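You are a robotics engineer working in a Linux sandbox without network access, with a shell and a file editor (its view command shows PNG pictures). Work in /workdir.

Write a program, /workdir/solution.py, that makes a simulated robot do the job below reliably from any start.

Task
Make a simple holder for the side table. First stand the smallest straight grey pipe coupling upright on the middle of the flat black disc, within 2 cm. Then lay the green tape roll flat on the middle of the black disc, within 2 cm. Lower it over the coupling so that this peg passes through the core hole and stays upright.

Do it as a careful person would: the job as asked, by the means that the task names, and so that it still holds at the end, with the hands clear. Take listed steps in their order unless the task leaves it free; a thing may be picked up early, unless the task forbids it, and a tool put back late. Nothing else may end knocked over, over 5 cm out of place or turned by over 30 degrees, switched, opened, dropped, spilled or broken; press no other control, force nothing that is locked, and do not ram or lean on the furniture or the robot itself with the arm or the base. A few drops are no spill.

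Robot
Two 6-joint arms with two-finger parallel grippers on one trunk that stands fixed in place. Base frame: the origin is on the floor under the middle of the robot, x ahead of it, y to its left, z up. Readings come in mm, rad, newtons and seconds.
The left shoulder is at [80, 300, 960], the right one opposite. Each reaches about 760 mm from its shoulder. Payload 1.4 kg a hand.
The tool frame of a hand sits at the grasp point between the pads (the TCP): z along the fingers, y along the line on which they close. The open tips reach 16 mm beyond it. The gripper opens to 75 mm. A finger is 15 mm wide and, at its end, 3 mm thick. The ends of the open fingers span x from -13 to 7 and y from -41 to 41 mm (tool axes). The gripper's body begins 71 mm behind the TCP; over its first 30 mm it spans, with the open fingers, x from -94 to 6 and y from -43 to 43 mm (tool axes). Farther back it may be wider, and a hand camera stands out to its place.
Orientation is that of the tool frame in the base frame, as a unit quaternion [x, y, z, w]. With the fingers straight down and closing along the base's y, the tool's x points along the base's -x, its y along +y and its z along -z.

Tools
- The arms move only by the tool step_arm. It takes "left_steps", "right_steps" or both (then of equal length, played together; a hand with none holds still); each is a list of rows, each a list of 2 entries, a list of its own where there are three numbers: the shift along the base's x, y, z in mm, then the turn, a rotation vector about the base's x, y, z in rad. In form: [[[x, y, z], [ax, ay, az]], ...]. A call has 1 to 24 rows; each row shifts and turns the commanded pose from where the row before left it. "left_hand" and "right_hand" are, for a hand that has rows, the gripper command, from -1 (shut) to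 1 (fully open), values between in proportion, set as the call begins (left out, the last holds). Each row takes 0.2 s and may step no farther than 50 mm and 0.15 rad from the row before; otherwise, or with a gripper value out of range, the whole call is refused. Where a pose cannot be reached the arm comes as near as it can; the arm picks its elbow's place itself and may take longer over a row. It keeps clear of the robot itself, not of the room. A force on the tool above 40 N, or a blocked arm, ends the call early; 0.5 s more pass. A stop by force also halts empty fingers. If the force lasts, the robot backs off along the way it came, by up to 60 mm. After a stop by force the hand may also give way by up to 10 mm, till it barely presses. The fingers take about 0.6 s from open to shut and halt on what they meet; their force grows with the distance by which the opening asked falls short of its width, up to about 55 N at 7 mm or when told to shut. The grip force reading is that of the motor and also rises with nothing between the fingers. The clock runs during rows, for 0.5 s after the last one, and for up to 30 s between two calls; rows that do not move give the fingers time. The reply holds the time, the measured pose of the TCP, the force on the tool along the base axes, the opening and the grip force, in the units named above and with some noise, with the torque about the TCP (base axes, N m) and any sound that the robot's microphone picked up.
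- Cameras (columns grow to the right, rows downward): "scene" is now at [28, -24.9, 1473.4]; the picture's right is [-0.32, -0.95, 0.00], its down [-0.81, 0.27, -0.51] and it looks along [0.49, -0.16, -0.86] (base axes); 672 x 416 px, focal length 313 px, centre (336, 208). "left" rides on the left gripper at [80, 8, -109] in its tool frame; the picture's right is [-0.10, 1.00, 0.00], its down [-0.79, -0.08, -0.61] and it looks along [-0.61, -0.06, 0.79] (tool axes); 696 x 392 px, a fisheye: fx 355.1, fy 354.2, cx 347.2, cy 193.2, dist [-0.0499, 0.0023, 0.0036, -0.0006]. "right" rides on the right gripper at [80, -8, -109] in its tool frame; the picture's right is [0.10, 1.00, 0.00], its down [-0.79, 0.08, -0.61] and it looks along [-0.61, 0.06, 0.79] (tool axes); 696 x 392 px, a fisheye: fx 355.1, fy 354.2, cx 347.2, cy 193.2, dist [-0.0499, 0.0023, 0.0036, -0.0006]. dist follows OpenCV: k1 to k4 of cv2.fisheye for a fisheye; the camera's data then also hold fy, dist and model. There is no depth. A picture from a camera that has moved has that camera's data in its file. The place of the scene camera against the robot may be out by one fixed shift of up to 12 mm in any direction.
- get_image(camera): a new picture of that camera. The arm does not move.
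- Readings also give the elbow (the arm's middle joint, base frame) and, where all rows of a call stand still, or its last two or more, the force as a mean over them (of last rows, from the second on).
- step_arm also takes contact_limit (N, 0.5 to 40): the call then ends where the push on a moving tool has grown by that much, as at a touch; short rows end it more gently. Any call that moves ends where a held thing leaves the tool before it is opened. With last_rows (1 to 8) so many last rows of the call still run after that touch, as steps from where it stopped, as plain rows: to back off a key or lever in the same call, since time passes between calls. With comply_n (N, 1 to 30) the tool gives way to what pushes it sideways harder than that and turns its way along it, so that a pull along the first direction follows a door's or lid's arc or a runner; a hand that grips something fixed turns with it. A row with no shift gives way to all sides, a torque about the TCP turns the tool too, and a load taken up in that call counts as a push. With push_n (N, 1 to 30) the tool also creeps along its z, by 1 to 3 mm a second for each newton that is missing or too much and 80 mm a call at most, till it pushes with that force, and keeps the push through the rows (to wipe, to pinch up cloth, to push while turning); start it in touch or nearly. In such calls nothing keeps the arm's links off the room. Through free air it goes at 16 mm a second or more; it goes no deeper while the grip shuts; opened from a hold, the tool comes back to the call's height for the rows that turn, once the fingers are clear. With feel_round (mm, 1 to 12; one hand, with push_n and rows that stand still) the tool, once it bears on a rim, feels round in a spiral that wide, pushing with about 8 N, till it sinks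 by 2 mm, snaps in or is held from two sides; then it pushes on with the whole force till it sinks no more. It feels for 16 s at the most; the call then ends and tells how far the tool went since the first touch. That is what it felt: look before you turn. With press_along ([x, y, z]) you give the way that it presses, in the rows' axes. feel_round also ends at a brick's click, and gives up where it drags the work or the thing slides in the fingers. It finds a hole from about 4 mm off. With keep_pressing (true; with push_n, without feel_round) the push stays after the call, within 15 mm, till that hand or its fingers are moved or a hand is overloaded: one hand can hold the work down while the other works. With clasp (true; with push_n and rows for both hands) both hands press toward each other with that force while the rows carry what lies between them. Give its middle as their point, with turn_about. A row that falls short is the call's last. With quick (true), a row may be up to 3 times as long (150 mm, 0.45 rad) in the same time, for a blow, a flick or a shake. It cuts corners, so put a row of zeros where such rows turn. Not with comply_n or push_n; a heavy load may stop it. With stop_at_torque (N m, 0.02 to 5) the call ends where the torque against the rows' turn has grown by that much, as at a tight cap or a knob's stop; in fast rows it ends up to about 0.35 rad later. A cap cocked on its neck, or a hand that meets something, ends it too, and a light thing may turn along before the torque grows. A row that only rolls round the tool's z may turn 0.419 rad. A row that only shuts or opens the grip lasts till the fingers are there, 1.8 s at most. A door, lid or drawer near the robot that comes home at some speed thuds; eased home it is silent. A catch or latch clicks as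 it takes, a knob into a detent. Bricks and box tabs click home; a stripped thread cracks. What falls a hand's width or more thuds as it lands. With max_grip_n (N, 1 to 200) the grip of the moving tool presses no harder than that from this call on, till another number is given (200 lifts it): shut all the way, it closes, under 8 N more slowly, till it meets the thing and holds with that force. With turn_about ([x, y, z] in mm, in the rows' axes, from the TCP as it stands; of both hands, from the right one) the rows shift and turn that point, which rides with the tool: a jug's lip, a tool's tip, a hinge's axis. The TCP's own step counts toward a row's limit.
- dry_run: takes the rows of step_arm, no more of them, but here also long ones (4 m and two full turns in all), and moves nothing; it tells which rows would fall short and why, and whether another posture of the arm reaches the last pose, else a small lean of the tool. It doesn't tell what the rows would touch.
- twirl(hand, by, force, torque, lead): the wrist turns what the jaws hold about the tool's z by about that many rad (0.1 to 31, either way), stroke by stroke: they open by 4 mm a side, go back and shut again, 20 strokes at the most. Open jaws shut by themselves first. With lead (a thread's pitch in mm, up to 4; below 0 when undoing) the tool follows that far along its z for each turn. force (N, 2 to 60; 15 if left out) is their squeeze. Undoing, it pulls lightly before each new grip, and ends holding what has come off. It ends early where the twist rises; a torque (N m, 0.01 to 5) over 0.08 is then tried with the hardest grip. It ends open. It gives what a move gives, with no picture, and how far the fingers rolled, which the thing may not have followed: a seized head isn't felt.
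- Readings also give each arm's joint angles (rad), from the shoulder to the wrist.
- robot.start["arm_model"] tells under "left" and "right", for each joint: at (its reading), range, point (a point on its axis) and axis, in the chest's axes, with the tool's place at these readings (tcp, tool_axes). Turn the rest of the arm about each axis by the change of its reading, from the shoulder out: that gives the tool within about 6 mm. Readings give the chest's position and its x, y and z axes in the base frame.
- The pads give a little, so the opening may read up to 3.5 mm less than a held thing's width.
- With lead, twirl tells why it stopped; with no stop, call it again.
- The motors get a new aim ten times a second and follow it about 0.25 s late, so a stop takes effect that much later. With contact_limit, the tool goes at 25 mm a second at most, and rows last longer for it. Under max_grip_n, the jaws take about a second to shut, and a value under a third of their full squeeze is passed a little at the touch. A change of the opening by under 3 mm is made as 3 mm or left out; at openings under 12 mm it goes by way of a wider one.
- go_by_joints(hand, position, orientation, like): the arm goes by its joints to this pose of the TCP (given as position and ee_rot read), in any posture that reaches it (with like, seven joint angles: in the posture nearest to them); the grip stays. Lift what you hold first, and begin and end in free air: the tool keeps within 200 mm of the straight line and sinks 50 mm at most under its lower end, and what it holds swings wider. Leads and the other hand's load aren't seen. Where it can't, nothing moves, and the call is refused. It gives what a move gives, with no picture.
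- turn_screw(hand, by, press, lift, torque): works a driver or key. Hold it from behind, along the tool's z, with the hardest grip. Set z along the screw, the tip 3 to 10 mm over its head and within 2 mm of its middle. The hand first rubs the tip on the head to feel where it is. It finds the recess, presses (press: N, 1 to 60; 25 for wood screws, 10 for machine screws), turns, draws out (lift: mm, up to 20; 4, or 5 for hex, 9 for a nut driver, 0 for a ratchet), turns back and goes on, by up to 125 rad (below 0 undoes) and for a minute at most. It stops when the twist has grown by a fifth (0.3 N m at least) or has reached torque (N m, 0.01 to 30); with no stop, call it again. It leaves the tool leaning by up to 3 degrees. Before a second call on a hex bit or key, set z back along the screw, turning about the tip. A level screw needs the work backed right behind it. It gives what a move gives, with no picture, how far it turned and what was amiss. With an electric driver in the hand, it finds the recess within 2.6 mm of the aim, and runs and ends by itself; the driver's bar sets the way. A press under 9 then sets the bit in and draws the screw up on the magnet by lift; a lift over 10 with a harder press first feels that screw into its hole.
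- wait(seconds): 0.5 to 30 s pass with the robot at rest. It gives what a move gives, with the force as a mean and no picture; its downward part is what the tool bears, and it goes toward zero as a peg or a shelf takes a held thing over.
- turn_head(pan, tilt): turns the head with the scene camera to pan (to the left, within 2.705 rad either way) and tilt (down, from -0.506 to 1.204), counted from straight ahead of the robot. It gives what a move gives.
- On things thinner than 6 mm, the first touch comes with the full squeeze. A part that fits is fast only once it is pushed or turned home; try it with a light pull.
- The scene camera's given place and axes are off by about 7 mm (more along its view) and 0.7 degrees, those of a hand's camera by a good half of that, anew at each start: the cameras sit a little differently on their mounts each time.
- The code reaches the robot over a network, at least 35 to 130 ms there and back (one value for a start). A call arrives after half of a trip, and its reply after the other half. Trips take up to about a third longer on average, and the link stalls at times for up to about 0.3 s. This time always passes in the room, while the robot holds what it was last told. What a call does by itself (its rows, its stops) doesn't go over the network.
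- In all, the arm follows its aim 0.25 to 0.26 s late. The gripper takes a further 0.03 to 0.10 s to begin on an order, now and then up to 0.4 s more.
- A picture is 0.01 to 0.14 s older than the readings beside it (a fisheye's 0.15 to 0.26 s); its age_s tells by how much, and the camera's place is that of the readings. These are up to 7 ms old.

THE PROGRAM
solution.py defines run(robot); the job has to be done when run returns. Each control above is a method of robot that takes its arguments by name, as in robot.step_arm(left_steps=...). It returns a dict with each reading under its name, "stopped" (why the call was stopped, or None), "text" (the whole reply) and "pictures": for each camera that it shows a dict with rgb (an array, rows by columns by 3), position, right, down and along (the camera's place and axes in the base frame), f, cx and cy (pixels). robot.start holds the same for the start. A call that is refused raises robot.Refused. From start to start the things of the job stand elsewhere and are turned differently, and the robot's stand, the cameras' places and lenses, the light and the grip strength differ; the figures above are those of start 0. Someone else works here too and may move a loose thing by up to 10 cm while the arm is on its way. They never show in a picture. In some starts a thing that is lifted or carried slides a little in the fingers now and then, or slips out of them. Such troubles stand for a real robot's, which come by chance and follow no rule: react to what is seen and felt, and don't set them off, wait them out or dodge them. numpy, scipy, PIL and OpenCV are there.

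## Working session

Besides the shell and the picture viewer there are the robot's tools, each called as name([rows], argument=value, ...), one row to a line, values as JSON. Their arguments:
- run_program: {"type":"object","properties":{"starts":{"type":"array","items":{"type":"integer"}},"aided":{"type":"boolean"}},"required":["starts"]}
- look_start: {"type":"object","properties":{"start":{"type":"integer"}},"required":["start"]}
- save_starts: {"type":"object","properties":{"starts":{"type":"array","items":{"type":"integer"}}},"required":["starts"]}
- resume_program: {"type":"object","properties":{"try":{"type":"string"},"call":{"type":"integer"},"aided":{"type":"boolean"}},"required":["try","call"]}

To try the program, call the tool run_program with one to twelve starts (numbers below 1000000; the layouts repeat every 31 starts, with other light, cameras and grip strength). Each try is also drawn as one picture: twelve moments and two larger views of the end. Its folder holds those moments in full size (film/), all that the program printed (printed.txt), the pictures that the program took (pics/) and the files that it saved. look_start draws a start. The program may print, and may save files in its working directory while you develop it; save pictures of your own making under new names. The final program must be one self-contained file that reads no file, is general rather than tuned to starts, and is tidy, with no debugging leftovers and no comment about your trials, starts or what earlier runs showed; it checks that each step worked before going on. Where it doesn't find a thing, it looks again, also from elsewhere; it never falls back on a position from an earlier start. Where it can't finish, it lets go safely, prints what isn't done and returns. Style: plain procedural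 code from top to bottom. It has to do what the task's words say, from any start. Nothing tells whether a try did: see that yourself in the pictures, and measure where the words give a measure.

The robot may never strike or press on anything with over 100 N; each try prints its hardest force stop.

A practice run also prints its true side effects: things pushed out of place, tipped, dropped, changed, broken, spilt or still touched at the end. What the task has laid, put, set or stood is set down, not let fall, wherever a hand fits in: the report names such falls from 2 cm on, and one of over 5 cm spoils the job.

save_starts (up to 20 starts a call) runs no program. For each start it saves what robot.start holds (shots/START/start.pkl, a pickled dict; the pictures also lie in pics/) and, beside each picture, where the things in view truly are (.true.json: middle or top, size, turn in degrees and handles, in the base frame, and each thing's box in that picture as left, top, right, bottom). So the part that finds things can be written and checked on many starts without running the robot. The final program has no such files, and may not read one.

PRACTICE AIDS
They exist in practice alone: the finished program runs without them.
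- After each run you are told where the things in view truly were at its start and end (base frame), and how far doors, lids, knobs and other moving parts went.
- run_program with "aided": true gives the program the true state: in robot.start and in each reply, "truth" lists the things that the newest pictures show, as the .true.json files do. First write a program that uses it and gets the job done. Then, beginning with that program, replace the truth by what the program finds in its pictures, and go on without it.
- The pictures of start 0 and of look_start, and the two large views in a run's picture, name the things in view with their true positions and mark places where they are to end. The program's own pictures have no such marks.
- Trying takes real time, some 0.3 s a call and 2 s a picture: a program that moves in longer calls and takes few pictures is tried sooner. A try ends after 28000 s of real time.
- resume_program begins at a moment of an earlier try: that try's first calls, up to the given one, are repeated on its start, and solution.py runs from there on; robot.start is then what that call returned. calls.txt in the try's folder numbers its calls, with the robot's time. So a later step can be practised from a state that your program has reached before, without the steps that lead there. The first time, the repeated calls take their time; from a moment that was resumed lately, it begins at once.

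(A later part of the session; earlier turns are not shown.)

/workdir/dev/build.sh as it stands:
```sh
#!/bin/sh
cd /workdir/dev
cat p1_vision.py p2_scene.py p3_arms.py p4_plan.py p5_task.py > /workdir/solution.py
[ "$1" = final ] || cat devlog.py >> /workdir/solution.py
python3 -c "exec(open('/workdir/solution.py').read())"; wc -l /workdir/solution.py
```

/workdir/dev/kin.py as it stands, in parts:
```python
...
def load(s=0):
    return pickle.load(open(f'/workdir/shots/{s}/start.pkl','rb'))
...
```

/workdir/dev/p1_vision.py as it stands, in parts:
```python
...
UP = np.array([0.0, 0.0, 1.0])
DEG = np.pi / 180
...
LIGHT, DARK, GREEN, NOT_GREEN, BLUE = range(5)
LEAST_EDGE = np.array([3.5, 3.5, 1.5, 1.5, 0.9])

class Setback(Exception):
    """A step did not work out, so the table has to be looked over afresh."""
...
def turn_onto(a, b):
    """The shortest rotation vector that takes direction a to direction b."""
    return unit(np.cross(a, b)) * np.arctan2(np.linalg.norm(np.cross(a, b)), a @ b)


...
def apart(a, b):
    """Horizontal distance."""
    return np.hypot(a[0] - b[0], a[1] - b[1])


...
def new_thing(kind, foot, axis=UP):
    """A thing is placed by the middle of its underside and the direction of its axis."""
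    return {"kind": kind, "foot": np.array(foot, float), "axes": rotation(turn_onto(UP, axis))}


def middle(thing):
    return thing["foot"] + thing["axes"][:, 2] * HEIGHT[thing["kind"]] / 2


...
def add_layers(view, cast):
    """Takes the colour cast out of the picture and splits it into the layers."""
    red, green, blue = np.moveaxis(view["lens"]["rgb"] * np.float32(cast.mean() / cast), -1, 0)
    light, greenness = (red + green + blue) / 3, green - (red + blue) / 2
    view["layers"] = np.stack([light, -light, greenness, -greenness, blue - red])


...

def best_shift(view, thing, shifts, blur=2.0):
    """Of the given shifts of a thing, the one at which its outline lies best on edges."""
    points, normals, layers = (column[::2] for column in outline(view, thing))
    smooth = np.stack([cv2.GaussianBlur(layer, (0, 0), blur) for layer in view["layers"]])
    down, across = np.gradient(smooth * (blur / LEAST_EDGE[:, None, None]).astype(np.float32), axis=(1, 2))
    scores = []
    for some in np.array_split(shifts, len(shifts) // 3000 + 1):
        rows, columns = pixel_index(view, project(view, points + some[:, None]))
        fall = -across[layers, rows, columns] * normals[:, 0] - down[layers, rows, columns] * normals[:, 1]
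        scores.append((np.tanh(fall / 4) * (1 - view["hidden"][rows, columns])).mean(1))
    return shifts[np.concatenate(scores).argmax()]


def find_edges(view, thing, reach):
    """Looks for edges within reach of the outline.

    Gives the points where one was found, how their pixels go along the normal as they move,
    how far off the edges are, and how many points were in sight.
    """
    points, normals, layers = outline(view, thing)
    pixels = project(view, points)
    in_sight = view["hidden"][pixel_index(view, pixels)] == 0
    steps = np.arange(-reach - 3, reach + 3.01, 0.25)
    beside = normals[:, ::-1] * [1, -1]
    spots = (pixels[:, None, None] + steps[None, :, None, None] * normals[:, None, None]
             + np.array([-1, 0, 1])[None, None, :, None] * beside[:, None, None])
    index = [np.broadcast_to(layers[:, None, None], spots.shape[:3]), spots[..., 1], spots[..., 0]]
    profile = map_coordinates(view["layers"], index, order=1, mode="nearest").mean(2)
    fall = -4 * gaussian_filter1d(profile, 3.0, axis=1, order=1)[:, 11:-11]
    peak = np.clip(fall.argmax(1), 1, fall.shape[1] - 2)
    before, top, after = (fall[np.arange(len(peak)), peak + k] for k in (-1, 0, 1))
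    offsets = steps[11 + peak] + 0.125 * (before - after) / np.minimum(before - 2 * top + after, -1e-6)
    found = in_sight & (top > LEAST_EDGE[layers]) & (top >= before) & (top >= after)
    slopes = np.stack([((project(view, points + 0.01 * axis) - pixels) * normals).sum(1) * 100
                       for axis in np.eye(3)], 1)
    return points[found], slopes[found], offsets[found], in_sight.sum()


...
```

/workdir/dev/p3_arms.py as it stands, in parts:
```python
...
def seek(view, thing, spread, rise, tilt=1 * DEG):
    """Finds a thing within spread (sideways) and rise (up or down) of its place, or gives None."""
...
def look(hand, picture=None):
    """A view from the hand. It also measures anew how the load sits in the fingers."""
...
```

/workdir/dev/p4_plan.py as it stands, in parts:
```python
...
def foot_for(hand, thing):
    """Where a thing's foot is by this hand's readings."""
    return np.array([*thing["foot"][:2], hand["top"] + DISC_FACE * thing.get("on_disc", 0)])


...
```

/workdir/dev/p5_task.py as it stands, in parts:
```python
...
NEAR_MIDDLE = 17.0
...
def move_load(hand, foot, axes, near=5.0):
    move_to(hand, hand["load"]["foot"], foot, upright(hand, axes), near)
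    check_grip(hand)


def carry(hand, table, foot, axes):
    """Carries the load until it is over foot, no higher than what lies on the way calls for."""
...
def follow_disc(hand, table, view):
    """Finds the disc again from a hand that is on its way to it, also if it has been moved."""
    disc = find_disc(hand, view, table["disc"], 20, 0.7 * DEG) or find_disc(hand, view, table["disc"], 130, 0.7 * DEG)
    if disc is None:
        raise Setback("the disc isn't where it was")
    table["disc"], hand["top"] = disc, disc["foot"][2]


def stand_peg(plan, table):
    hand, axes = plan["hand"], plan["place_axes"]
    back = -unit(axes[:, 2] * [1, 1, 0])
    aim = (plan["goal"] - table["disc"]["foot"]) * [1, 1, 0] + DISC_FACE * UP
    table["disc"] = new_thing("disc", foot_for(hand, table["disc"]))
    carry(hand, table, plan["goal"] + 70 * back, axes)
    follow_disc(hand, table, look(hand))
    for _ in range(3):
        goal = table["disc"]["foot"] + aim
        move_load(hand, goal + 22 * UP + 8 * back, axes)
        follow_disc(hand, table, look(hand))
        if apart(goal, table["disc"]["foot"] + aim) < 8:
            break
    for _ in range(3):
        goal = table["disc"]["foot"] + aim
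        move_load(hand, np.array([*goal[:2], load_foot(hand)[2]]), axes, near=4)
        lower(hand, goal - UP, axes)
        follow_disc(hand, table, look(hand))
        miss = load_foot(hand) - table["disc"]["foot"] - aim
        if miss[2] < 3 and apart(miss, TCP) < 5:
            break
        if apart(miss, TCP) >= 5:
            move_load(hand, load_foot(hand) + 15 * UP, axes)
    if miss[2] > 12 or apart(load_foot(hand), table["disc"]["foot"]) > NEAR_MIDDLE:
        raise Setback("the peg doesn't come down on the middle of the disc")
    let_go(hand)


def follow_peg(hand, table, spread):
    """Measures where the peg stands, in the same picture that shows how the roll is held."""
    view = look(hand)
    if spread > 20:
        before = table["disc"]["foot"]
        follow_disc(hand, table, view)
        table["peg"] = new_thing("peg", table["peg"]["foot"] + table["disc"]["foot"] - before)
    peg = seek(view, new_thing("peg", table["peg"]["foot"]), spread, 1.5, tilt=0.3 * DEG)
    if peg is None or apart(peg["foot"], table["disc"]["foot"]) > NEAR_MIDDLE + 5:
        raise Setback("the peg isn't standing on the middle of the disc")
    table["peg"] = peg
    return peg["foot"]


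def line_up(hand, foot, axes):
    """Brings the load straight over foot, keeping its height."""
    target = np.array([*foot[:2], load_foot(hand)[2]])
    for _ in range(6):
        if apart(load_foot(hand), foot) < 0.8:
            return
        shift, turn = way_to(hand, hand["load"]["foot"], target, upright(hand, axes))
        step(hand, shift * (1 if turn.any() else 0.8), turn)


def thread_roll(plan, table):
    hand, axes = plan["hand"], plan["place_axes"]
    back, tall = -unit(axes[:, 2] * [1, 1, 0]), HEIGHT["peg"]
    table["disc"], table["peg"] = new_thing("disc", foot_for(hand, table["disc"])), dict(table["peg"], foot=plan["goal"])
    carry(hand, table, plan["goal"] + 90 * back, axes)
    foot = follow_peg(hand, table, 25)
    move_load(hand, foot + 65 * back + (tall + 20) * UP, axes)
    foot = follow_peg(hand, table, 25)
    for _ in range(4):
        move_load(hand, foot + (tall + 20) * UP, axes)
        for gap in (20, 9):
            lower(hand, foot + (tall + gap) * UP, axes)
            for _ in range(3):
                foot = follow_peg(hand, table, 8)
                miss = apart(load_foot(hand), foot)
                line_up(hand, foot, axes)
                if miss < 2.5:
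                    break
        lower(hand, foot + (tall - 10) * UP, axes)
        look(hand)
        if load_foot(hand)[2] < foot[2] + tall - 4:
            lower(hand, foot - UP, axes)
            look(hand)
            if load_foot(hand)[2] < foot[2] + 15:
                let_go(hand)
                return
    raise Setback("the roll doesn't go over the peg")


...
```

View /tmp/m.png

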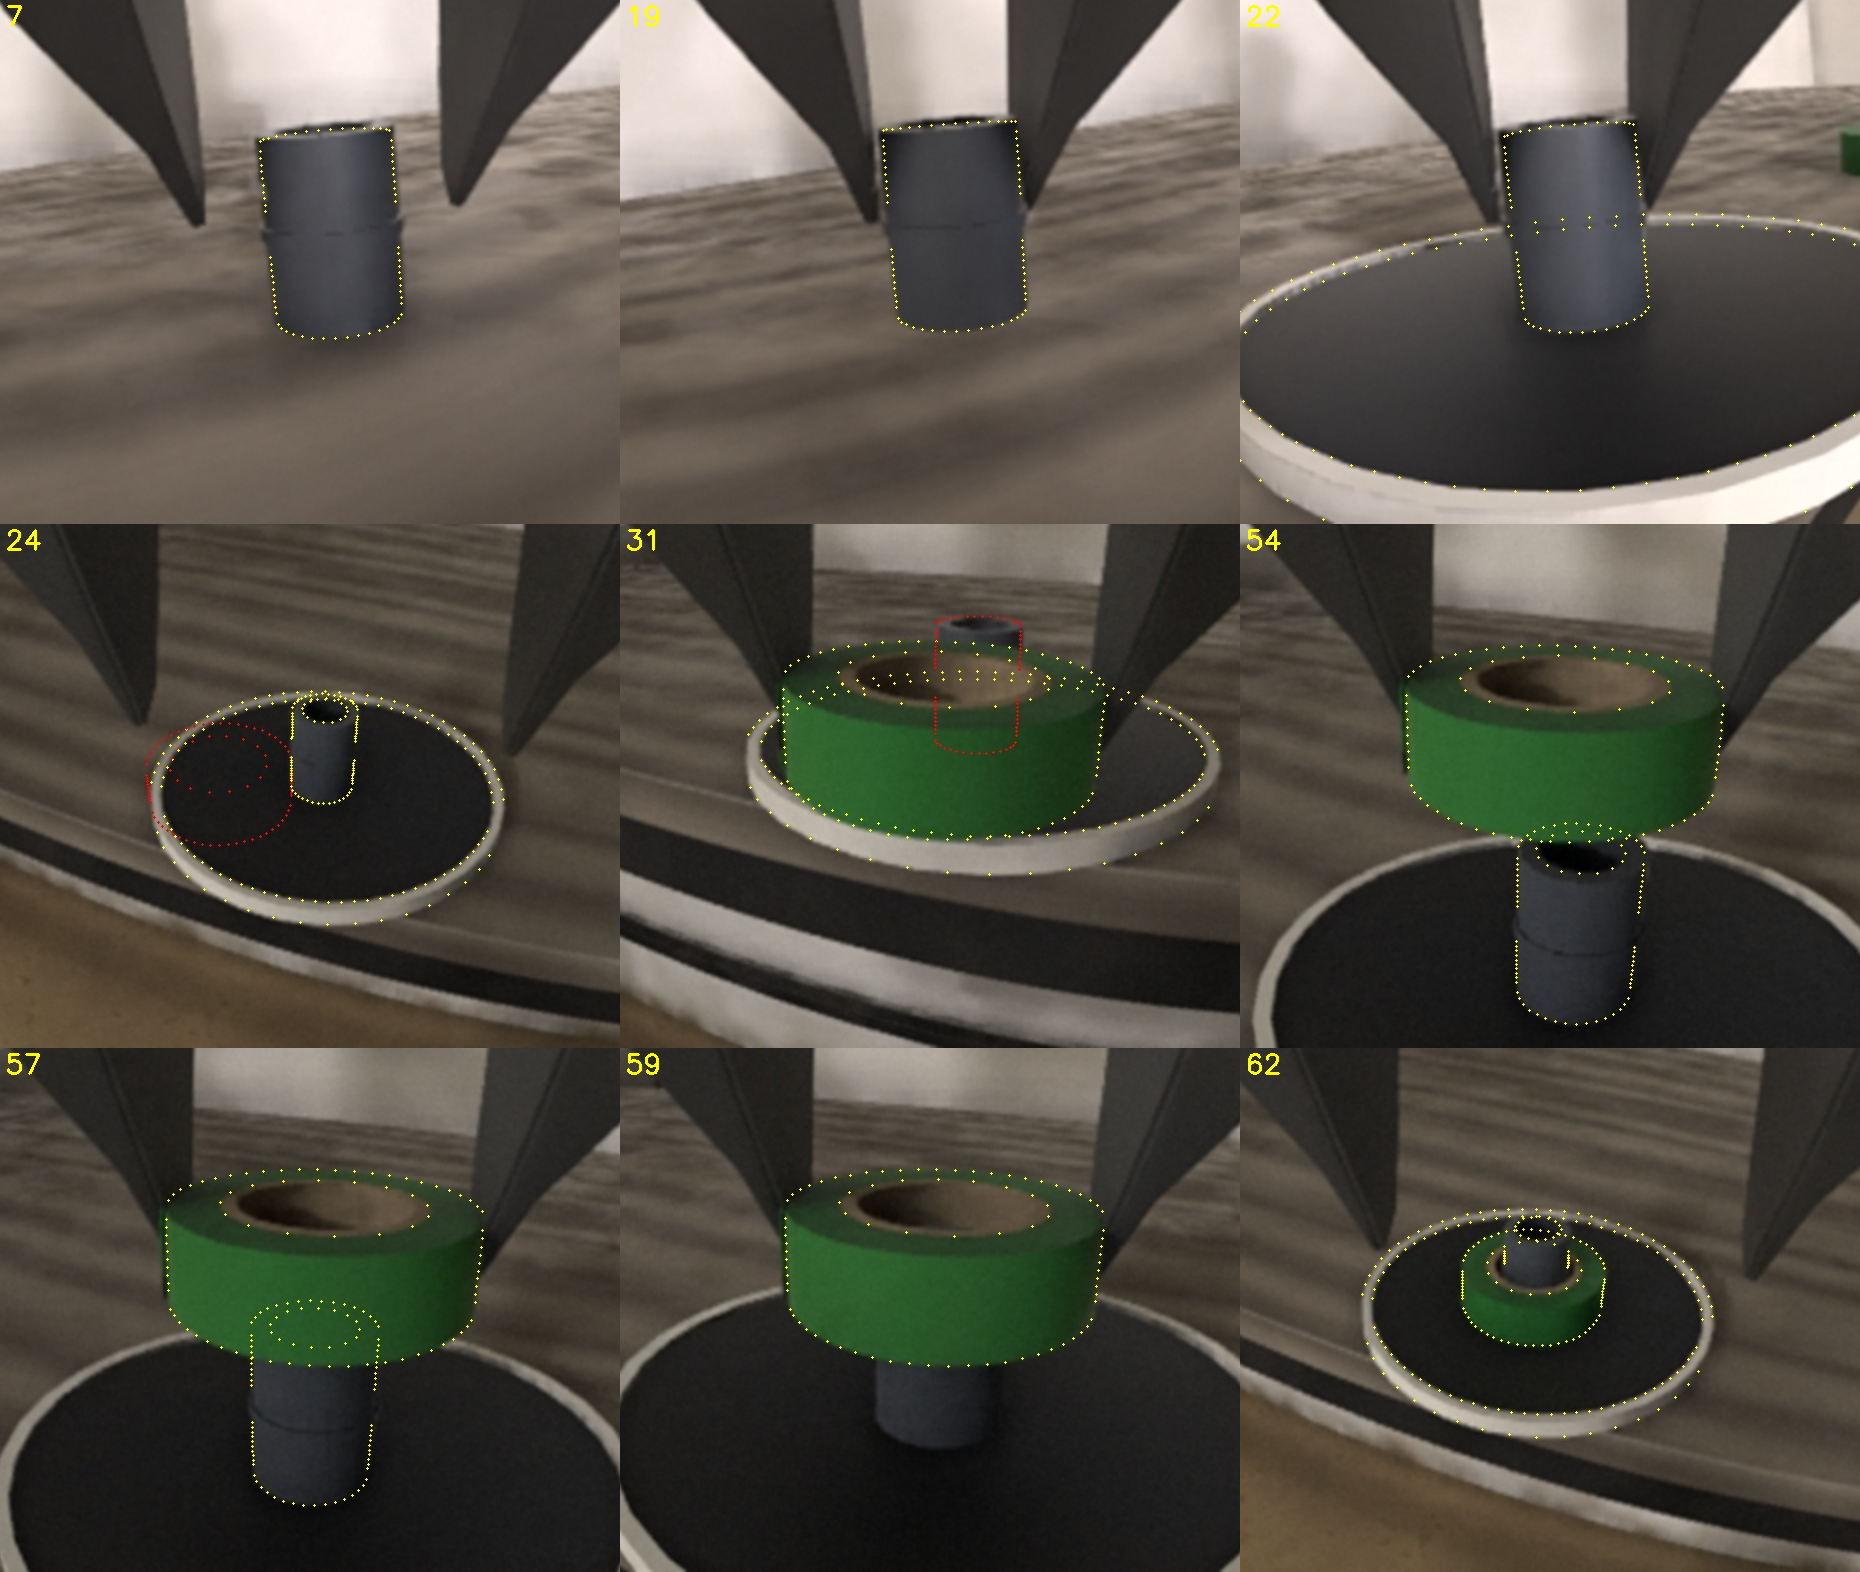

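```bash
cd /workdir/dev; python3 - <<'E'
s=open('p1_vision.py').read()
s=s.replace('''def best_shift(''','''def edge_strength(layers, fall, light_fall):
    """Edges in units of the least that counts. The peg may be lighter or darker than what is behind it."""
    strength = fall / LEAST_EDGE[layers]
    return np.where(layers == BLUE, np.hypot(np.maximum(strength, 0), light_fall / PEG_LIGHT), strength)


def best_shift(''')
s=s.replace('LEAST_EDGE = np.array([3.5, 3.5, 1.5, 1.5, 0.9])','LEAST_EDGE = np.array([3.5, 3.5, 1.5, 1.5, 1.3])\nPEG_LIGHT = 1.6')
s=s.replace('''    down, across = np.gradient(smooth * (blur / LEAST_EDGE[:, None, None]).astype(np.float32), axis=(1, 2))
''','''    down, across = np.gradient(smooth * blur, axis=(1, 2))
''')
s=s.replace('''        scores.append((np.tanh(fall / 4) *''','''        scores.append((np.tanh(fall / (4 * LEAST_EDGE[layers])) *''')
s=s.replace('''    index = [np.broadcast_to(layers[:, None, None], spots.shape[:3]), spots[..., 1], spots[..., 0]]
    profile = map_coordinates(view["layers"], index, order=1, mode="nearest").mean(2)
    fall = -4 * gaussian_filter1d(profile, 3.0, axis=1, order=1)[:, 11:-11]
''','''    falls = []
    for layer in (layers[:, None, None], LIGHT):
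        index = [np.broadcast_to(layer, spots.shape[:3]), spots[..., 1], spots[..., 0]]
        profile = map_coordinates(view["layers"], index, order=1, mode="nearest").mean(2)
        falls.append(-4 * gaussian_filter1d(profile, 3.0, axis=1, order=1)[:, 11:-11])
    fall = edge_strength(layers[:, None], *falls)
''')
s=s.replace('(top > LEAST_EDGE[layers])','(top > 1)')
open('p1_vision.py','w').write(s)

s=open('p5_task.py').read()
a=s.index('def follow_peg');b=s.index('def line_up')
s=s[:a]+'''def follow_peg(hand, table):
    """Measures where the peg stands, in the same picture that shows how the roll is held."""
    view = look(hand)
    follow_disc(hand, table, view)
    peg = seek(view, new_thing("peg", table["disc"]["foot"] + table["peg_offset"]), 6, 0, tilt=0.3 * DEG)
    if peg is None or apart(peg["foot"], table["disc"]["foot"]) > NEAR_MIDDLE + 2:
        raise Setback("the peg isn't standing on the middle of the disc")
    table["peg_offset"][:2] = (peg["foot"] - table["disc"]["foot"])[:2]
    return peg["foot"]


'''+s[b:]
s=s.replace('''    table["disc"], table["peg"] = new_thing("disc", foot_for(hand, table["disc"])), dict(table["peg"], foot=plan["goal"])
    carry(hand, table, plan["goal"] + 90 * back, axes)
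    foot = follow_peg(hand, table, 25)
    move_load(hand, foot + 65 * back + (tall + 20) * UP, axes)
    foot = follow_peg(hand, table, 25)
''','''    table["disc"] = new_thing("disc", foot_for(hand, table["disc"]))
    table["peg_offset"] = plan["goal"] - table["disc"]["foot"]
    carry(hand, table, plan["goal"] + 90 * back, axes)
    follow_disc(hand, table, look(hand))
    move_load(hand, table["disc"]["foot"] + table["peg_offset"] + 65 * back + (tall + 20) * UP, axes)
    follow_disc(hand, table, look(hand))
    foot = table["disc"]["foot"] + table["peg_offset"]
''')
s=s.replace('follow_peg(hand, table, 8)','follow_peg(hand, table)')
open('p5_task.py','w').write(s)
E
cat > replay.py <<'E'
import sys,pickle,glob
exec(''.join(open('/workdir/dev/'+f).read() for f in('p1_vision.py','p2_scene.py','p3_arms.py')))
np.set_printoptions(suppress=True,linewidth=200,precision=1)
def seeks(run):
    for n,ss in pickle.load(open(run+'/log.pkl','rb'))['seeks']:
        for s in ss:
            add_layers(s['view'],s['cast']); s['n']=n
        yield n,ss
if __name__=='__main__':
  for run in sys.argv[1:]:
    for n,ss in seeks(run):
        for s in ss:
            if s['thing']['kind']!='peg':continue
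            t=seek(s['view'],s['thing'],*s['args']);o=s['found']
            e=lambda t:middle(t)-s['truth']['centre'] if s['truth'] else ''
            print(n,'old',s['ok'],e(o),'%.2f'%o['share'],'new',*([e(t),'%.2f'%t['share'],np.degrees(turn_onto(UP,t['axes'][:,2]))[:2]] if t else [None]))
E
python3 replay.py ../runs/005_start0; ./build.sh
```

```text
2 old False [-114.6 -174.6    7.8] 0.17 new None
3 old False [-118.3 -223.3    4.6] 0.25 new None
4 old True [2.8 3.  0.1] 0.95 new [2.3 3.3 0.2] 0.83 [-0.8  0.8]
5 old True [ 0.9 -0.8  1.2] 0.95 new [-0.  -0.4  1.4] 0.83 [-0.7  0.8]
6 old True [ 0.2 -2.4  1.5] 0.92 new [-0.7 -2.1  1.7] 0.78 [-1.   0.8]
7 old True [ 3.9 -4.5 -0.7] 0.74 new [-1.  -2.   1.5] 0.85 [-0.9  0.8]
8 old True [ 3.  -4.2  0.2] 0.85 new [-1.1 -2.2  1.9] 0.86 [-0.6  1. ]
10 old False [-113.4 -224.     4.7] 0.18 new None
11 old True [2.4 2.3 0.2] 0.97 new [2.  2.6 0.2] 0.89 [-0.6  0.7]
12 old False [-15.4 -63.8  -6.7] 0.06 new None
14 old False [-126.8 -288.2    4.8] 0.23 new None
15 old True [ 3.3  3.5 -0.8] 0.93 new [ 2.   3.8 -0.5] 0.89 [-0.5  0.6]
16 old True [ 0.8 -0.3  0.5] 0.93 new [-0.2  0.   0.7] 0.90 [-0.9  0.6]
17 old True [ 0.1 -1.9  1.1] 0.92 new [-0.7 -1.8  1.3] 0.88 [-0.9  0.6]
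18 old True [ 3.9 -3.3 -1.1] 0.75 new [-0.3 -1.7  0.7] 0.93 [-0.9  0.4]
19 old True [ 2.2 -2.5  1.5] 0.74 new [-0.6 -1.3  2.9] 0.82 [0.9 2.7]
20 old True [ 3.5 -6.6  1.3] 0.64 new [-1.6 -0.9  3.8] 0.83 [-1.8  0. ]
21 old True [ 1.3 -4.6  1.2] 0.67 new [-1.6 -1.2  3. ] 0.82 [ 0.2 -0.3]
22 old True [ 3.6 -4.8  2. ] 0.62 new [-0.4 -0.2  4.2] 0.78 [-0.2  0.4]
24 old True [-2.2 14.9 -1.5] 0.59 new [-2.7 14.9 -1.5] 0.65 [0.1 0.1]
31 old False [ 1.2 10.9 -1.5] 0.76 new None
34 old True [-2.6 13.8 -1.1] 0.62 new [-2.9 13.6 -1.2] 0.59 [0. 0.]
40 old True [ 7.5 13.6 -2.4] 0.86 new [-0.8  9.2 -1.9] 0.77 [-0. -0.]
41 old False [ 3.8  7.7 -2.8] 0.78 new None
44 old True [-3.2 13.4 -1.2] 0.60 new [-3.1 13.6 -1.3] 0.66 [0.1 0.1]
52 old True [ 7.  12.3 -2.1] 0.73 new None
53 old True [ 3.1  4.9 -2.1] 0.72 new [ 3.2  5.  -2.1] 0.94 [-0.  0.]
54 old True [ 6.4 -0.3 -2.6] 0.62 new [ 5.1 -1.1 -1.4] 0.67 [0.1 0.1]
55 old True [ 4.4 -1.7 -1.2] 0.65 new [ 4.1 -1.9 -0.9] 0.69 [0.1 0.1]
56 old True [ 3.2 -2.2 -0.5] 0.70 new [ 2.9 -2.3 -0.2] 0.67 [ 0. -0.]
57 old True [ 3.7 -0.5 -0.9] 0.59 new [ 3.8 -0.5 -0.9] 0.73 [0. 0.]
58 old True [ 2.3 -0.1  0.1] 0.60 new [ 3.7  0.9 -1.2] 0.75 [0.  0.1]
62 old True [-2.9 11.6 -0.6] 0.69 new [-2.9 11.8 -0.6] 0.66 [ 0. -0.]
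1069 /workdir/solution.py
```

run_program(starts=[2,4,9,13,26,29], aided=true)

```text
start 2: the program ran to its end; ended at 227 s after 202 calls; force stops 0; side effects: none; picture: runs/006_start2/film.png
truly, at the start (base frame, mm): pipe coupling middle [635.0, 209.0, 880.0], turned -144.0 degrees; reactor disc middle [646.0, 67.0, 863.0], turned -100.0 degrees; insulating tape middle [538.0, -100.0, 869.0], turned -35.0 degrees; thread tape middle [730.0, -167.0, 868.0], turned -180.0 degrees
truly, at the end (base frame, mm): pipe coupling middle [634.0, 72.0, 886.0], turned -158.0 degrees; reactor disc middle [643.0, 68.0, 863.0], turned -100.0 degrees; insulating tape middle [632.0, 74.0, 876.0], turned -16.0 degrees
04.9] F [0.1, -0.8, 2.0] g 60.7 31.8 
    183 t198 l cmd [-0.4  0.4 -3. ] [0. 0. 0.] at [632.1, 61.5, 902.7] F [0.6, -0.2, 0.7] g 60.7 32.4 
    184 t199 l cmd [-0.8  0.1 -3. ] [0. 0. 0.] at [634.3, 60.4, 902.0] F [4.5, -1.6, 2.5] g 60.7 32.1 
    185 t199 l cmd [-2.5  0.9 -2.9] [0. 0. 0.] at [634.0, 60.4, 902.2] F [4.9, -2.6, 3.2] g 60.7 32.3 
    186 t200 l cmd [-2.4  1.  -3. ] [0. 0. 0.] at [633.4, 60.1, 902.8] F [6.4, -2.8, 4.2] g 60.7 32.7 
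    187 t201 l cmd [-2.5  1.4 -2.8] [1.  1.9 0.3] at [628.7, 62.8, 900.6] F [-12.0, 4.5, 1.6] g 60.7 32.6 
    188 t202 l cmd [ 0.   0.  11.5] [0. 0. 0.] at [625.0, 64.7, 901.4] F [-5.9, 3.0, -0.4] g 60.7 32.4 
  pic 27 roll OK foot [628.8  63.2 881.6] moved [-0.1  0.   0. ] lean [0.5 1.1] share 0.87 59 err [ -3.  -10.9  15.1] tilt 1
  load in tool [10.9 -0.1 17. ] [-71.4   0.7 -70. ] slack 54 tilt 44.3
let_go call 190
    191 t205 l cmd [0. 0. 0.] [0. 0. 0.] at [624.2, 65.0, 900.8] F [-5.8, 3.0, -1.1] g 74.5 0.1 
    192 t206 l cmd [ 0.  0. 12.] [0. 0. 0.] at [623.3, 65.0, 909.0] F [-6.7, 3.3, -2.2] g 74.5 0.1 
    193 t208 l cmd [-32.4  13.3  40. ] [0. 0. 0.] at [594.0, 77.0, 944.0] F [4.1, -2.1, 0.9] g 74.5 0.0 
park call 193
    194 t209 l cmd [ 0.   0.  66.3] [0. 0. 0.] at [592.2, 77.6, 1015.8] F [-4.3, 1.9, -2.9] g 74.5 0.0 
    195 t214 l cmd [-332.2  322.4   -5.5] [-1.5 34.6 48.1] at [263.1, 400.7, 1009.6] F [2.6, 0.4, 1.5] g 74.5 0.1 
park call 195
scene {'disc': array([635.2,  70.5, 861.8]), 'edge': np.float64(470.0), 'roll': array([621.9,  77. , 861.8]), 'peg': array([646.1,  76.7, 861.8]), 'clutter': 147}
    198 t219 l cmd [ 251.4 -282.     0.7] [  0.5 -15.7 -48. ] at [510.1, 120.5, 1012.7] F [-5.4, 3.2, -3.8] g 74.5 0.0 
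    199 t221 l cmd [0. 0. 0.] [0. 0. 0.] at [510.1, 120.4, 1012.7] F [-5.1, 3.1, -2.4] g 74.5 0.0 
  pic 29 disc OK foot [642.1  56.2 867.7] moved [  6.9 -14.3  -7.6] lean [0.1 0.1] share 1.00 126 err [ -0.9 -11.8   8.8] tilt 0
  pic 29 roll OK foot [631.1  62.1 874.5] moved [-11.4   6.2   0.3] lean [-0. -0.] share 0.80 67 err [ -0.9 -11.9   8. ] tilt 1
  pic 29 peg OK foot [633.3  60.6 874.5] moved [ 2.2 -1.5 -0.1] lean [-0.  0.] share 0.81 26 err [ -0.7 -11.4   8.1] tilt 1
inspected left lean [ 2.5  3.7 -1.1] top 868.2 mount [  83.3   11.6 -106.3] 86
PLAN None
park call 201
    202 t227 l cmd [-250.1  279.7   -9.6] [-0.4 16.1 47.5] at [262.3, 399.9, 1000.2] F [1.3, 0.5, 1.3] g 74.5 0.1 
Done: the peg stands on the middle of the disc, with the roll around it.
cpu 6 calls 202 pics 29

start 4: the program ran to its end; ended at 244 s after 212 calls; force stops 0; side effects: none; picture: runs/006_start4/film.png
truly, at the start (base frame, mm): pipe coupling middle [573.0, 306.0, 880.0], turned 147.0 degrees; reactor disc middle [674.0, 149.0, 863.0], turned 2.0 degrees; insulating tape middle [519.0, -66.0, 869.0], turned 144.0 degrees; thread tape middle [730.0, -179.0, 868.0], turned -180.0 degrees; parts tray middle [720.0, 570.0, 915.0], turned -177.0 degrees; pipe elbow middle [786.0, 495.0, 883.0], turned -167.0 degrees; pipe coupling middle [691.0, 629.0, 892.0], turned -176.0 degrees
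truly, at the end (base frame, mm): pipe coupling middle [675.0, 147.0, 886.0], turned 114.0 degrees; reactor disc middle [674.0, 149.0, 863.0], turned 2.0 degrees; insulating tape middle [673.0, 147.0, 876.0], turned 170.0 degrees
0.3 -0.3 -3. ] [0. 0. 0.] at [676.1, 152.7, 886.5] F [-0.4, 0.0, 2.1] g 60.8 34.0 
    193 t217 l cmd [-0.7  0.  -3. ] [0. 0. 0.] at [677.7, 152.1, 886.0] F [1.2, -0.9, 1.3] g 60.8 34.0 
    194 t218 l cmd [-2.   0.5 -3. ] [0. 0. 0.] at [680.4, 151.9, 886.1] F [6.3, -2.2, 2.7] g 60.8 33.8 
    195 t218 l cmd [-4.2  0.7 -3. ] [0. 0. 0.] at [680.0, 152.3, 886.2] F [7.4, -2.2, 2.8] g 60.8 34.2 
    196 t219 l cmd [-5.1  0.5 -2.8] [0.5 2.5 0.1] at [675.4, 152.7, 885.6] F [1.0, -0.3, 0.6] g 60.8 34.0 
    197 t220 l cmd [-0.6  0.1 -2.7] [0. 0. 0.] at [675.4, 152.9, 885.3] F [0.0, 0.2, 1.4] g 60.8 34.6 
    198 t221 l cmd [ 0.   0.  13.5] [0. 0. 0.] at [672.9, 153.2, 886.1] F [-2.3, -0.4, -1.1] g 60.8 34.5 
  pic 37 roll OK foot [675.7 153.  861.6] moved [-1.1  0.6  0.1] lean [0.3 1. ] share 0.60 41 err [ 2.9  6.  -4.9] tilt 1
  load in tool [17.4  0.6 17.4] [-79.4  -0.9 -60.7] slack 48 tilt 51.6
let_go call 200
    201 t224 l cmd [0. 0. 0.] [0. 0. 0.] at [667.6, 154.9, 881.9] F [1.2, 0.6, 0.3] g 74.8 0.1 
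    202 t225 l cmd [ 0.  0. 12.] [0. 0. 0.] at [661.9, 155.6, 880.1] F [-2.6, -0.1, -2.8] g 74.8 0.0 
    203 t226 l cmd [-33.8   9.   40. ] [0. 0. 0.] at [631.6, 164.1, 925.8] F [5.4, -1.4, -0.3] g 74.8 0.0 
park call 203
    204 t228 l cmd [ 0.   0.  63.5] [0. 0. 0.] at [629.3, 163.4, 982.0] F [-5.3, 2.2, -3.7] g 74.8 0.0 
    205 t232 l cmd [-369.3  236.6    8. ] [-3.5 38.8 39.5] at [264.7, 399.0, 1000.0] F [2.4, 0.0, 1.2] g 74.8 0.1 
park call 205
scene {'disc': array([664.8, 169.5, 866.9]), 'edge': np.float64(466.0), 'roll': array([663.6, 168.7, 866.9]), 'clutter': 147}
    208 t237 l cmd [ 263.3 -200.   -10.7] [  2.  -14.1 -38.6] at [523.1, 200.8, 992.7] F [-7.1, 2.7, -2.5] g 74.8 0.1 
    209 t239 l cmd [0. 0. 0.] [0. 0. 0.] at [523.1, 200.7, 992.7] F [-6.8, 2.0, -3.0] g 74.8 0.0 
  pic 39 disc OK foot [672.2 143.3 855.1] moved [  7.4 -26.2   0.8] lean [-0.9  0.8] share 0.92 109 err [-1.7 -5.6 -3.8] tilt 0
  pic 39 roll OK foot [673.6 144.1 862.7] moved [-0.6 -1.3  0.2] lean [ 0. -0.] share 0.79 66 err [ 0.6 -2.9 -3.8] tilt 0
  pic 39 peg OK foot [674.1 143.9 862.7] moved [ 0.5 -0.2  0. ] lean [-0. -0.] share 0.78 25 err [-0.9 -3.1 -3.7] tilt 3
inspected left lean [-1.4 -2.  -0.6] top 856.4 mount [  78.     5.6 -104.8] 73
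PLAN None
park call 211
    212 t244 l cmd [-263.1  199.3   -1.4] [-3.3 15.6 38.1] at [263.7, 399.1, 988.7] F [3.2, 0.2, 0.9] g 74.8 0.1 
Done: the peg stands on the middle of the disc, with the roll around it.
cpu 7 calls 212 pics 39

start 9: the program ran to its end; ended at 198 s after 167 calls; force stops 0; side effects: none; picture: runs/006_start9/film.png
truly, at the start (base frame, mm): pipe coupling middle [603.0, 124.0, 880.0], turned 43.0 degrees; reactor disc middle [718.0, -30.0, 863.0], turned 168.0 degrees; insulating tape middle [552.0, -197.0, 869.0], turned 22.0 degrees; thread tape middle [730.0, -375.0, 868.0], turned -180.0 degrees
truly, at the end (base frame, mm): pipe coupling middle [708.0, -33.0, 886.0], turned 24.0 degrees; reactor disc middle [718.0, -30.0, 863.0], turned 168.0 degrees; insulating tape middle [709.0, -34.0, 876.0], turned 32.0 degrees
33.0, 921.0] F [-11.1, -5.1, -1.0] g 60.2 32.6 
    148 t168 r cmd [-0.1  0.4 -3. ] [0. 0. 0.] at [703.3, -31.0, 923.8] F [4.9, 1.2, 1.5] g 60.2 32.7 
    149 t169 r cmd [-1.3 -1.1 -3. ] [0. 0. 0.] at [702.4, -33.1, 910.9] F [15.4, 6.3, -1.5] g 60.2 33.2 
    150 t170 r cmd [-0.6  0.4 -3. ] [0. 0. 0.] at [701.5, -32.4, 906.3] F [9.6, 3.1, 0.1] g 60.2 32.4 
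    151 t171 r cmd [ 0.1 -0.  -3. ] [0. 0. 0.] at [702.0, -32.5, 906.4] F [3.5, 1.4, -0.7] g 60.2 32.2 
    152 t172 r cmd [-0.3  0.  -3. ] [0. 0. 0.] at [702.3, -31.9, 904.4] F [-1.7, -1.8, -0.6] g 60.2 32.8 
    153 t173 r cmd [0.  0.  2.8] [0. 0. 0.] at [702.1, -32.6, 905.1] F [9.3, 4.0, -0.2] g 60.2 33.3 
  pic 29 roll OK foot [708.2 -29.5 882.4] moved [ 0.   0.  -0.1] lean [-0.1 -0.5] share 0.69 47 err [-0.8  4.5 14.9] tilt 1
  load in tool [15.6  0.3 17.9] [-84.5   1.  -53.5] slack 21 tilt 58.1
let_go call 155
    156 t176 r cmd [0. 0. 0.] [0. 0. 0.] at [701.9, -32.5, 905.2] F [6.9, 3.8, -0.8] g 75.0 0.1 
    157 t177 r cmd [ 0.  0. 12.] [0. 0. 0.] at [701.1, -33.2, 911.5] F [-6.7, -3.3, -3.2] g 75.0 0.1 
    158 t179 r cmd [-32.2 -13.7  40. ] [0. 0. 0.] at [671.2, -44.8, 960.0] F [7.5, 3.1, 0.7] g 75.0 0.1 
park call 158
park call 158
    159 t180 r cmd [-18.5  -7.7  50.6] [0. 0. 0.] at [654.5, -52.3, 1012.5] F [2.4, 1.0, -1.0] g 75.0 0.0 
    160 t185 r cmd [-394.5 -347.7   -1.9] [  1.4  50.7 -46.2] at [260.0, -399.6, 1015.8] F [-0.1, 1.3, -2.3] g 75.0 0.1 
scene {'disc': array([725.3, -35.2, 868.7]), 'edge': np.float64(482.0), 'roll': array([715. , -39.2, 868.7]), 'peg': array([749.7, -41.3, 868.7]), 'clutter': 145}
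    163 t191 r cmd [251.6 279.4  -5.2] [ -0.3 -15.4  48.2] at [511.4, -123.0, 1014.0] F [-6.1, -3.2, -2.6] g 75.0 0.0 
    164 t193 r cmd [0. 0. 0.] [0. 0. 0.] at [511.4, -122.9, 1014.1] F [-6.4, -3.3, -3.6] g 75.0 0.1 
  pic 31 disc OK foot [718.4 -23.3 862.1] moved [ -6.9  11.9 -13.5] lean [0.1 0.4] share 0.93 117 err [0.4 6.7 3.2] tilt 0
  pic 31 roll OK foot [711.  -27.6 869.8] moved [-8.5 -4.2  0.2] lean [-0. -0.] share 0.83 70 err [2.  6.4 3.3] tilt 1
  pic 31 peg OK foot [711.  -26.2 869.8] moved [-0.   1.4 -0. ] lean [-0.  0.] share 0.75 24 err [3.  6.8 3.4] tilt 1
inspected right lean [0.4 3.2 0.3] top 863.6 mount [  84.3   -9.7 -117.1] 66
PLAN None
park call 166
    167 t198 r cmd [-251.4 -277.2  -15.5] [  1.   16.5 -47.3] at [257.7, -398.6, 997.5] F [1.4, 0.2, 1.0] g 75.0 0.2 
Done: the peg stands on the middle of the disc, with the roll around it.
cpu 5 calls 167 pics 31

start 13: the program ran to its end; ended at 554 s after 416 calls; force stops 0; side effects: coupling tipped; picture: runs/006_start13/film.png
truly, at the start (base frame, mm): pipe coupling middle [531.0, 155.0, 880.0], turned -125.0 degrees; reactor disc middle [732.0, 94.0, 863.0], turned -108.0 degrees; insulating tape middle [572.0, -263.0, 869.0], turned -118.0 degrees; thread tape middle [730.0, -250.0, 868.0], turned -180.0 degrees; parts tray middle [720.0, 520.0, 915.0], turned -177.0 degrees; pipe coupling middle [691.0, 579.0, 892.0], turned -176.0 degrees; pipe elbow middle [786.0, 445.0, 883.0], turned -167.0 degrees
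truly, at the end (base frame, mm): pipe coupling middle [616.0, -20.0, 875.0], turned 122.0 degrees; reactor disc middle [732.0, 94.0, 863.0], turned -108.0 degrees; insulating tape middle [560.0, -71.0, 869.0], turned -97.0 degrees
] lean [-0.   0.3] share 0.51 37 err [ 79.4 -54.7  -7.9] tilt 92
Setback: the peg isn't where it was.
recover call 398
park call 398
    399 t524 l cmd [ 0.   0.  50.2] [0. 0. 0.] at [532.7, 10.1, 983.1] F [0.0, 0.9, -2.7] g 51.0 0.0 
    400 t525 l cmd [-0.4 -0.6 16.5] [0. 0. 0.] at [532.6, 9.7, 998.5] F [0.3, -0.3, -2.7] g 51.0 0.0 
    401 t530 l cmd [-272.6  390.3    1.1] [-3.  51.2 43.9] at [258.7, 398.8, 1009.9] F [-1.2, -0.7, -2.5] g 51.0 0.0 
recover call 401
park call 401
park call 401
park call 401
scene {'disc': array([730.9,  67.7, 837.7]), 'edge': np.float64(478.0), 'roll': array([558.3, -96.8, 837.7]), 'peg': array([612.3, -44.2, 837.7]), 'clutter': 224}
    404 t535 l cmd [ 264.3 -259.1  -10.3] [  0.6 -14.3 -46. ] at [524.0, 141.1, 1003.4] F [-6.8, 2.6, -3.1] g 51.0 0.0 
    405 t537 l cmd [0. 0. 0.] [0. 0. 0.] at [523.8, 141.1, 1003.2] F [-6.0, 2.7, -3.5] g 75.0 0.1 
  pic 74 disc OK foot [732.   91.5 864.8] moved [ 1.  23.9  0.2] lean [-0. -0.] share 0.98 105 err [-0.  -2.5  5.9] tilt 0
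  pic 74 roll NO foot [801.7  31.1 870.7] moved [ 69.7 -60.5   0. ] lean [0. 0.] share 0.00 0 err [241.7 102.1  11.2] tilt 0
  pic 74 peg NO foot [669.1  60.6 870.7] moved [-62.8 -31.    0. ] lean [ 0. -0.] share 0.20 18 err [53.1 80.6 15.3] tilt 92
inspected left lean [-1.1  2.3  1.4] top 864.7 mount [  82.4    7.9 -109.5] 81
PLAN ('left', 'peg', 'cost 3.9', 'tilt 58', array([720.8,  95. , 870.7]), None, 'swing', np.float64(20.0), np.float64(0.0))
pick_up call 407
    408 t541 l cmd [  10.7 -147.4   -3.5] [ -8.2 -31.7   8.5] at [534.1, -8.7, 996.0] F [4.9, -3.5, 2.5] g 75.0 0.0 
    409 t543 l cmd [0. 0. 0.] [0. 0. 0.] at [534.2, -7.2, 994.7] F [-0.7, -0.1, -0.9] g 51.0 0.0 
    410 t545 l cmd [ -5.6   2.  -45.6] [0. 0. 0.] at [529.8, -5.7, 959.3] F [0.4, -0.2, 2.0] g 51.0 0.1 
    411 t546 l cmd [ -1.3   0.6 -10.3] [0. 0. 0.] at [528.2, -5.1, 946.9] F [0.0, 0.4, 2.4] g 51.0 0.0 
  pic 75 peg NO foot [680.  -30.1 849.5] moved [ 66.8  -9.8 -15.2] lean [-0.1  0.3] share 0.46 33 err [ 64.2 -10.1  -5.9] tilt 92
Setback: the peg isn't where it was.
recover call 413
park call 413
    414 t548 l cmd [ 0.   0.  52.9] [0. 0. 0.] at [527.6, -5.1, 983.7] F [0.6, 1.2, -2.6] g 51.0 0.0 
    415 t549 l cmd [ 0.6  0.  16. ] [0. 0. 0.] at [528.4, -5.2, 997.8] F [0.1, -0.2, -2.3] g 51.0 0.0 
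    416 t554 l cmd [-268.4  405.2    1.9] [-7.  47.  35.3] at [258.4, 399.8, 1010.5] F [-1.9, -1.5, -3.4] g 51.0 0.1 
recover call 416
park call 416
Not done.
cpu 19 calls 416 pics 75

start 26: the program ran to its end; ended at 402 s after 258 calls; force stops 0; side effects: none; picture: runs/006_start26/film.png
truly, at the start (base frame, mm): pipe coupling middle [535.0, 159.0, 880.0], turned 98.0 degrees; reactor disc middle [652.0, 68.0, 863.0], turned 80.0 degrees; insulating tape middle [715.0, -69.0, 869.0], turned -175.0 degrees; thread tape middle [730.0, -175.0, 868.0], turned -180.0 degrees; parts tray middle [720.0, 570.0, 915.0], turned -177.0 degrees; pipe elbow middle [786.0, 495.0, 883.0], turned -167.0 degrees; pipe coupling middle [691.0, 629.0, 892.0], turned -176.0 degrees
truly, at the end (base frame, mm): pipe coupling middle [655.0, 67.0, 886.0], turned 99.0 degrees; reactor disc middle [652.0, 68.0, 863.0], turned 80.0 degrees; insulating tape middle [773.0, 20.0, 869.0], turned 26.0 degrees
2.4] top 863.9 mount [  81.6    7.  -112.3] 86
Setback: no hand can take the roll to the disc.
recover call 243
park call 243
    244 t370 l cmd [-246.9  278.3   -4.8] [-0.4 15.8 47.4] at [261.7, 400.5, 996.2] F [2.5, -0.5, 1.4] g 74.7 0.0 
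recover call 244
park call 244
park call 244
park call 244
scene {'disc': array([647.5,  64.8, 850.8]), 'edge': np.float64(474.0), 'roll': array([768. ,  15.2, 850.8]), 'peg': array([653.6,  65.1, 850.8]), 'clutter': 169}
    247 t376 l cmd [ 246.6 -279.9    2.7] [  0.5 -15.9 -47.2] at [505.8, 122.6, 1001.9] F [-6.1, 3.7, -2.7] g 74.7 0.0 
    248 t378 l cmd [0. 0. 0.] [0. 0. 0.] at [505.8, 122.7, 1002.0] F [-2.9, 1.9, -1.4] g 74.7 0.0 
  pic 55 disc OK foot [649.4  55.  864.4] moved [ 1.8 -9.8  0.5] lean [-0.1 -0.1] share 0.94 119 err [ -2.6 -13.    5.5] tilt 0
  pic 55 roll NO foot [708.4 -11.1 870.1] moved [ 59.2 -66.3  -0. ] lean [ 0. -0.] share 0.17 14 err [-64.6 -31.1  10.6] tilt 180
  pic 55 peg OK foot [652.   54.3 870.2] moved [ 2.7 -1.   0.1] lean [ 0.1 -0. ] share 0.91 80 err [ -3.  -12.7   3.8] tilt 0
inspected left lean [-0.1  1.9 -2.3] top 864.1 mount [  81.6    7.  -112.3] 86
Setback: no hand can take the roll to the disc.
recover call 250
park call 250
    251 t386 l cmd [-245.8  277.4   -2.9] [-0.6 15.8 47.5] at [261.7, 398.1, 995.3] F [2.3, -0.6, 1.3] g 74.7 0.0 
recover call 251
park call 251
park call 251
park call 251
scene {'disc': array([649. ,  63.3, 846.1]), 'edge': np.float64(478.0), 'roll': array([768.1,  14.2, 846.1]), 'peg': array([656.9,  64.4, 846.1]), 'clutter': 197}
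    254 t392 l cmd [ 248.1 -278.8    3.8] [  0.4 -15.5 -47.9] at [508.4, 120.2, 1003.2] F [-6.9, 2.1, -3.2] g 74.7 0.1 
    255 t394 l cmd [0. 0. 0.] [0. 0. 0.] at [508.4, 120.1, 1003.2] F [-5.2, 2.9, -2.5] g 74.7 0.1 
  pic 57 disc OK foot [648.9  54.8 863.9] moved [-0.1 -8.5 -0.3] lean [-0.1  0.1] share 0.94 118 err [ -3.1 -13.2   5. ] tilt 0
  pic 57 roll NO foot [706.7  -8.6 870. ] moved [ 57.6 -63.6  -0. ] lean [ 0. -0.] share 0.13 11 err [-66.3 -28.6  10.5] tilt 180
  pic 57 peg OK foot [651.7  53.9 870. ] moved [ 2.7 -1.1  0.1] lean [ 0. -0.] share 0.92 81 err [ -3.3 -13.1   3.6] tilt 0
inspected left lean [-0.2  1.8 -2.3] top 864.0 mount [  81.6    7.  -112.3] 86
Setback: no hand can take the roll to the disc.
recover call 257
park call 257
    258 t402 l cmd [-248.4  280.    -4.3] [-0.3 15.7 47.8] at [260.2, 398.9, 994.2] F [2.6, 0.3, 1.0] g 74.7 0.0 
recover call 258
park call 258
Not done.
cpu 42 calls 258 pics 57

start 29: the program ran to its end; ended at 437 s after 363 calls; force stops 0; side effects: none; picture: runs/006_start29/film.png
truly, at the start (base frame, mm): pipe coupling middle [644.0, 126.0, 880.0], turned -16.0 degrees; reactor disc middle [758.0, -104.0, 863.0], turned 127.0 degrees; insulating tape middle [585.0, -334.0, 869.0], turned 173.0 degrees; thread tape middle [730.0, -352.0, 868.0], turned -180.0 degrees
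truly, at the end (base frame, mm): pipe coupling middle [742.0, -109.0, 886.0], turned -61.0 degrees; reactor disc middle [758.0, -104.0, 863.0], turned 127.0 degrees; insulating tape middle [741.0, -110.0, 876.0], turned -169.0 degrees
   342 t407 r cmd [-0.1  0.2 -3. ] [0. 0. 0.] at [738.5, -113.5, 891.4] F [3.6, 0.6, 0.0] g 60.7 35.8 
    343 t408 r cmd [-0.1  0.4 -3. ] [0. 0. 0.] at [738.9, -112.8, 891.1] F [3.3, 1.0, 2.1] g 60.7 35.5 
    344 t409 r cmd [-0.4 -0.1 -3. ] [0. 0. 0.] at [741.1, -112.0, 891.2] F [4.0, 1.3, 1.9] g 60.7 35.7 
    345 t410 r cmd [-2.4 -0.8 -2.8] [-0.6  1.6  0. ] at [739.0, -112.6, 890.7] F [2.1, 0.5, 0.4] g 60.7 35.8 
    346 t410 r cmd [-0.4 -0.2 -3. ] [0. 0. 0.] at [740.1, -112.3, 890.1] F [-13.5, -3.2, 0.1] g 60.7 34.9 
    347 t412 r cmd [ 0.   0.  13.3] [0. 0. 0.] at [735.6, -112.7, 890.7] F [-15.6, -3.9, -0.8] g 60.7 36.1 
  pic 65 roll OK foot [ 743.3 -111.6  869.3] moved [-0.1 -0.1 -0. ] lean [ 0.6 -2.2] share 0.94 64 err [ 2.9 -1.7 -0.2] tilt 2
  load in tool [14.8 -0.1 18.1] [-82.8   0.4 -56.1] slack 6 tilt 58.2
let_go call 351
    352 t417 r cmd [0. 0. 0.] [0. 0. 0.] at [735.6, -113.1, 891.6] F [0.3, -0.2, -0.8] g 74.8 0.2 
    353 t418 r cmd [-3.8 -1.1 12. ] [0. 0. 0.] at [732.1, -114.3, 891.0] F [7.9, 2.1, -1.8] g 74.8 0.0 
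    354 t419 r cmd [-33.7  -9.6  40. ] [0. 0. 0.] at [700.5, -124.0, 936.5] F [6.8, 2.0, 0.4] g 74.8 0.0 
park call 354
park call 354
    355 t420 r cmd [-28.9  -7.9  58.5] [0. 0. 0.] at [673.8, -133.3, 997.4] F [4.4, 1.8, 0.7] g 74.8 0.1 
    356 t425 r cmd [-413.8 -266.7   -2.4] [  4.6  48.9 -39.5] at [256.5, -398.3, 1000.3] F [1.7, -0.7, 0.5] g 74.8 0.0 
scene {'disc': array([ 765.1, -116.2,  863.7]), 'edge': np.float64(486.0), 'roll': array([ 746.2, -121.7,  863.7]), 'peg': array([508.7, 691.8, 863.7]), 'clutter': 167}
    359 t430 r cmd [266.6 219.   -5.3] [ -1.7 -15.3  40.9] at [523.9, -183.3, 997.5] F [-7.3, -1.7, -2.6] g 74.8 0.2 
    360 t432 r cmd [0. 0. 0.] [0. 0. 0.] at [524.0, -183.2, 997.6] F [-4.9, -2.2, -2.6] g 74.8 0.0 
  pic 67 disc OK foot [ 757.1 -104.1  856.3] moved [-8.  12.1 -3.7] lean [-0.1  0.5] share 0.91 115 err [-0.9 -0.1 -2.6] tilt 0
  pic 67 roll OK foot [ 741.5 -109.7  864.5] moved [-16.7  -5.7   0.1] lean [-0.  0.] share 0.86 72 err [ 0.5  0.3 -2. ] tilt 1
  pic 67 peg OK foot [ 743.7 -108.8  864.4] moved [ 2.2  0.9 -0.1] lean [-0.  0.] share 0.75 24 err [ 1.7  0.2 -2. ] tilt 1
inspected right lean [ 1.  -0.7 -0.5] top 858.3 mount [  81.2   -6.8 -106.2] 83
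PLAN None
park call 362
    363 t437 r cmd [-264.  -216.8   -4.3] [  2.2  16.2 -40.6] at [259.9, -398.6, 991.3] F [2.9, -0.6, 1.4] g 74.8 0.0 
Done: the peg stands on the middle of the disc, with the roll around it.
cpu 18 calls 363 pics 67
```

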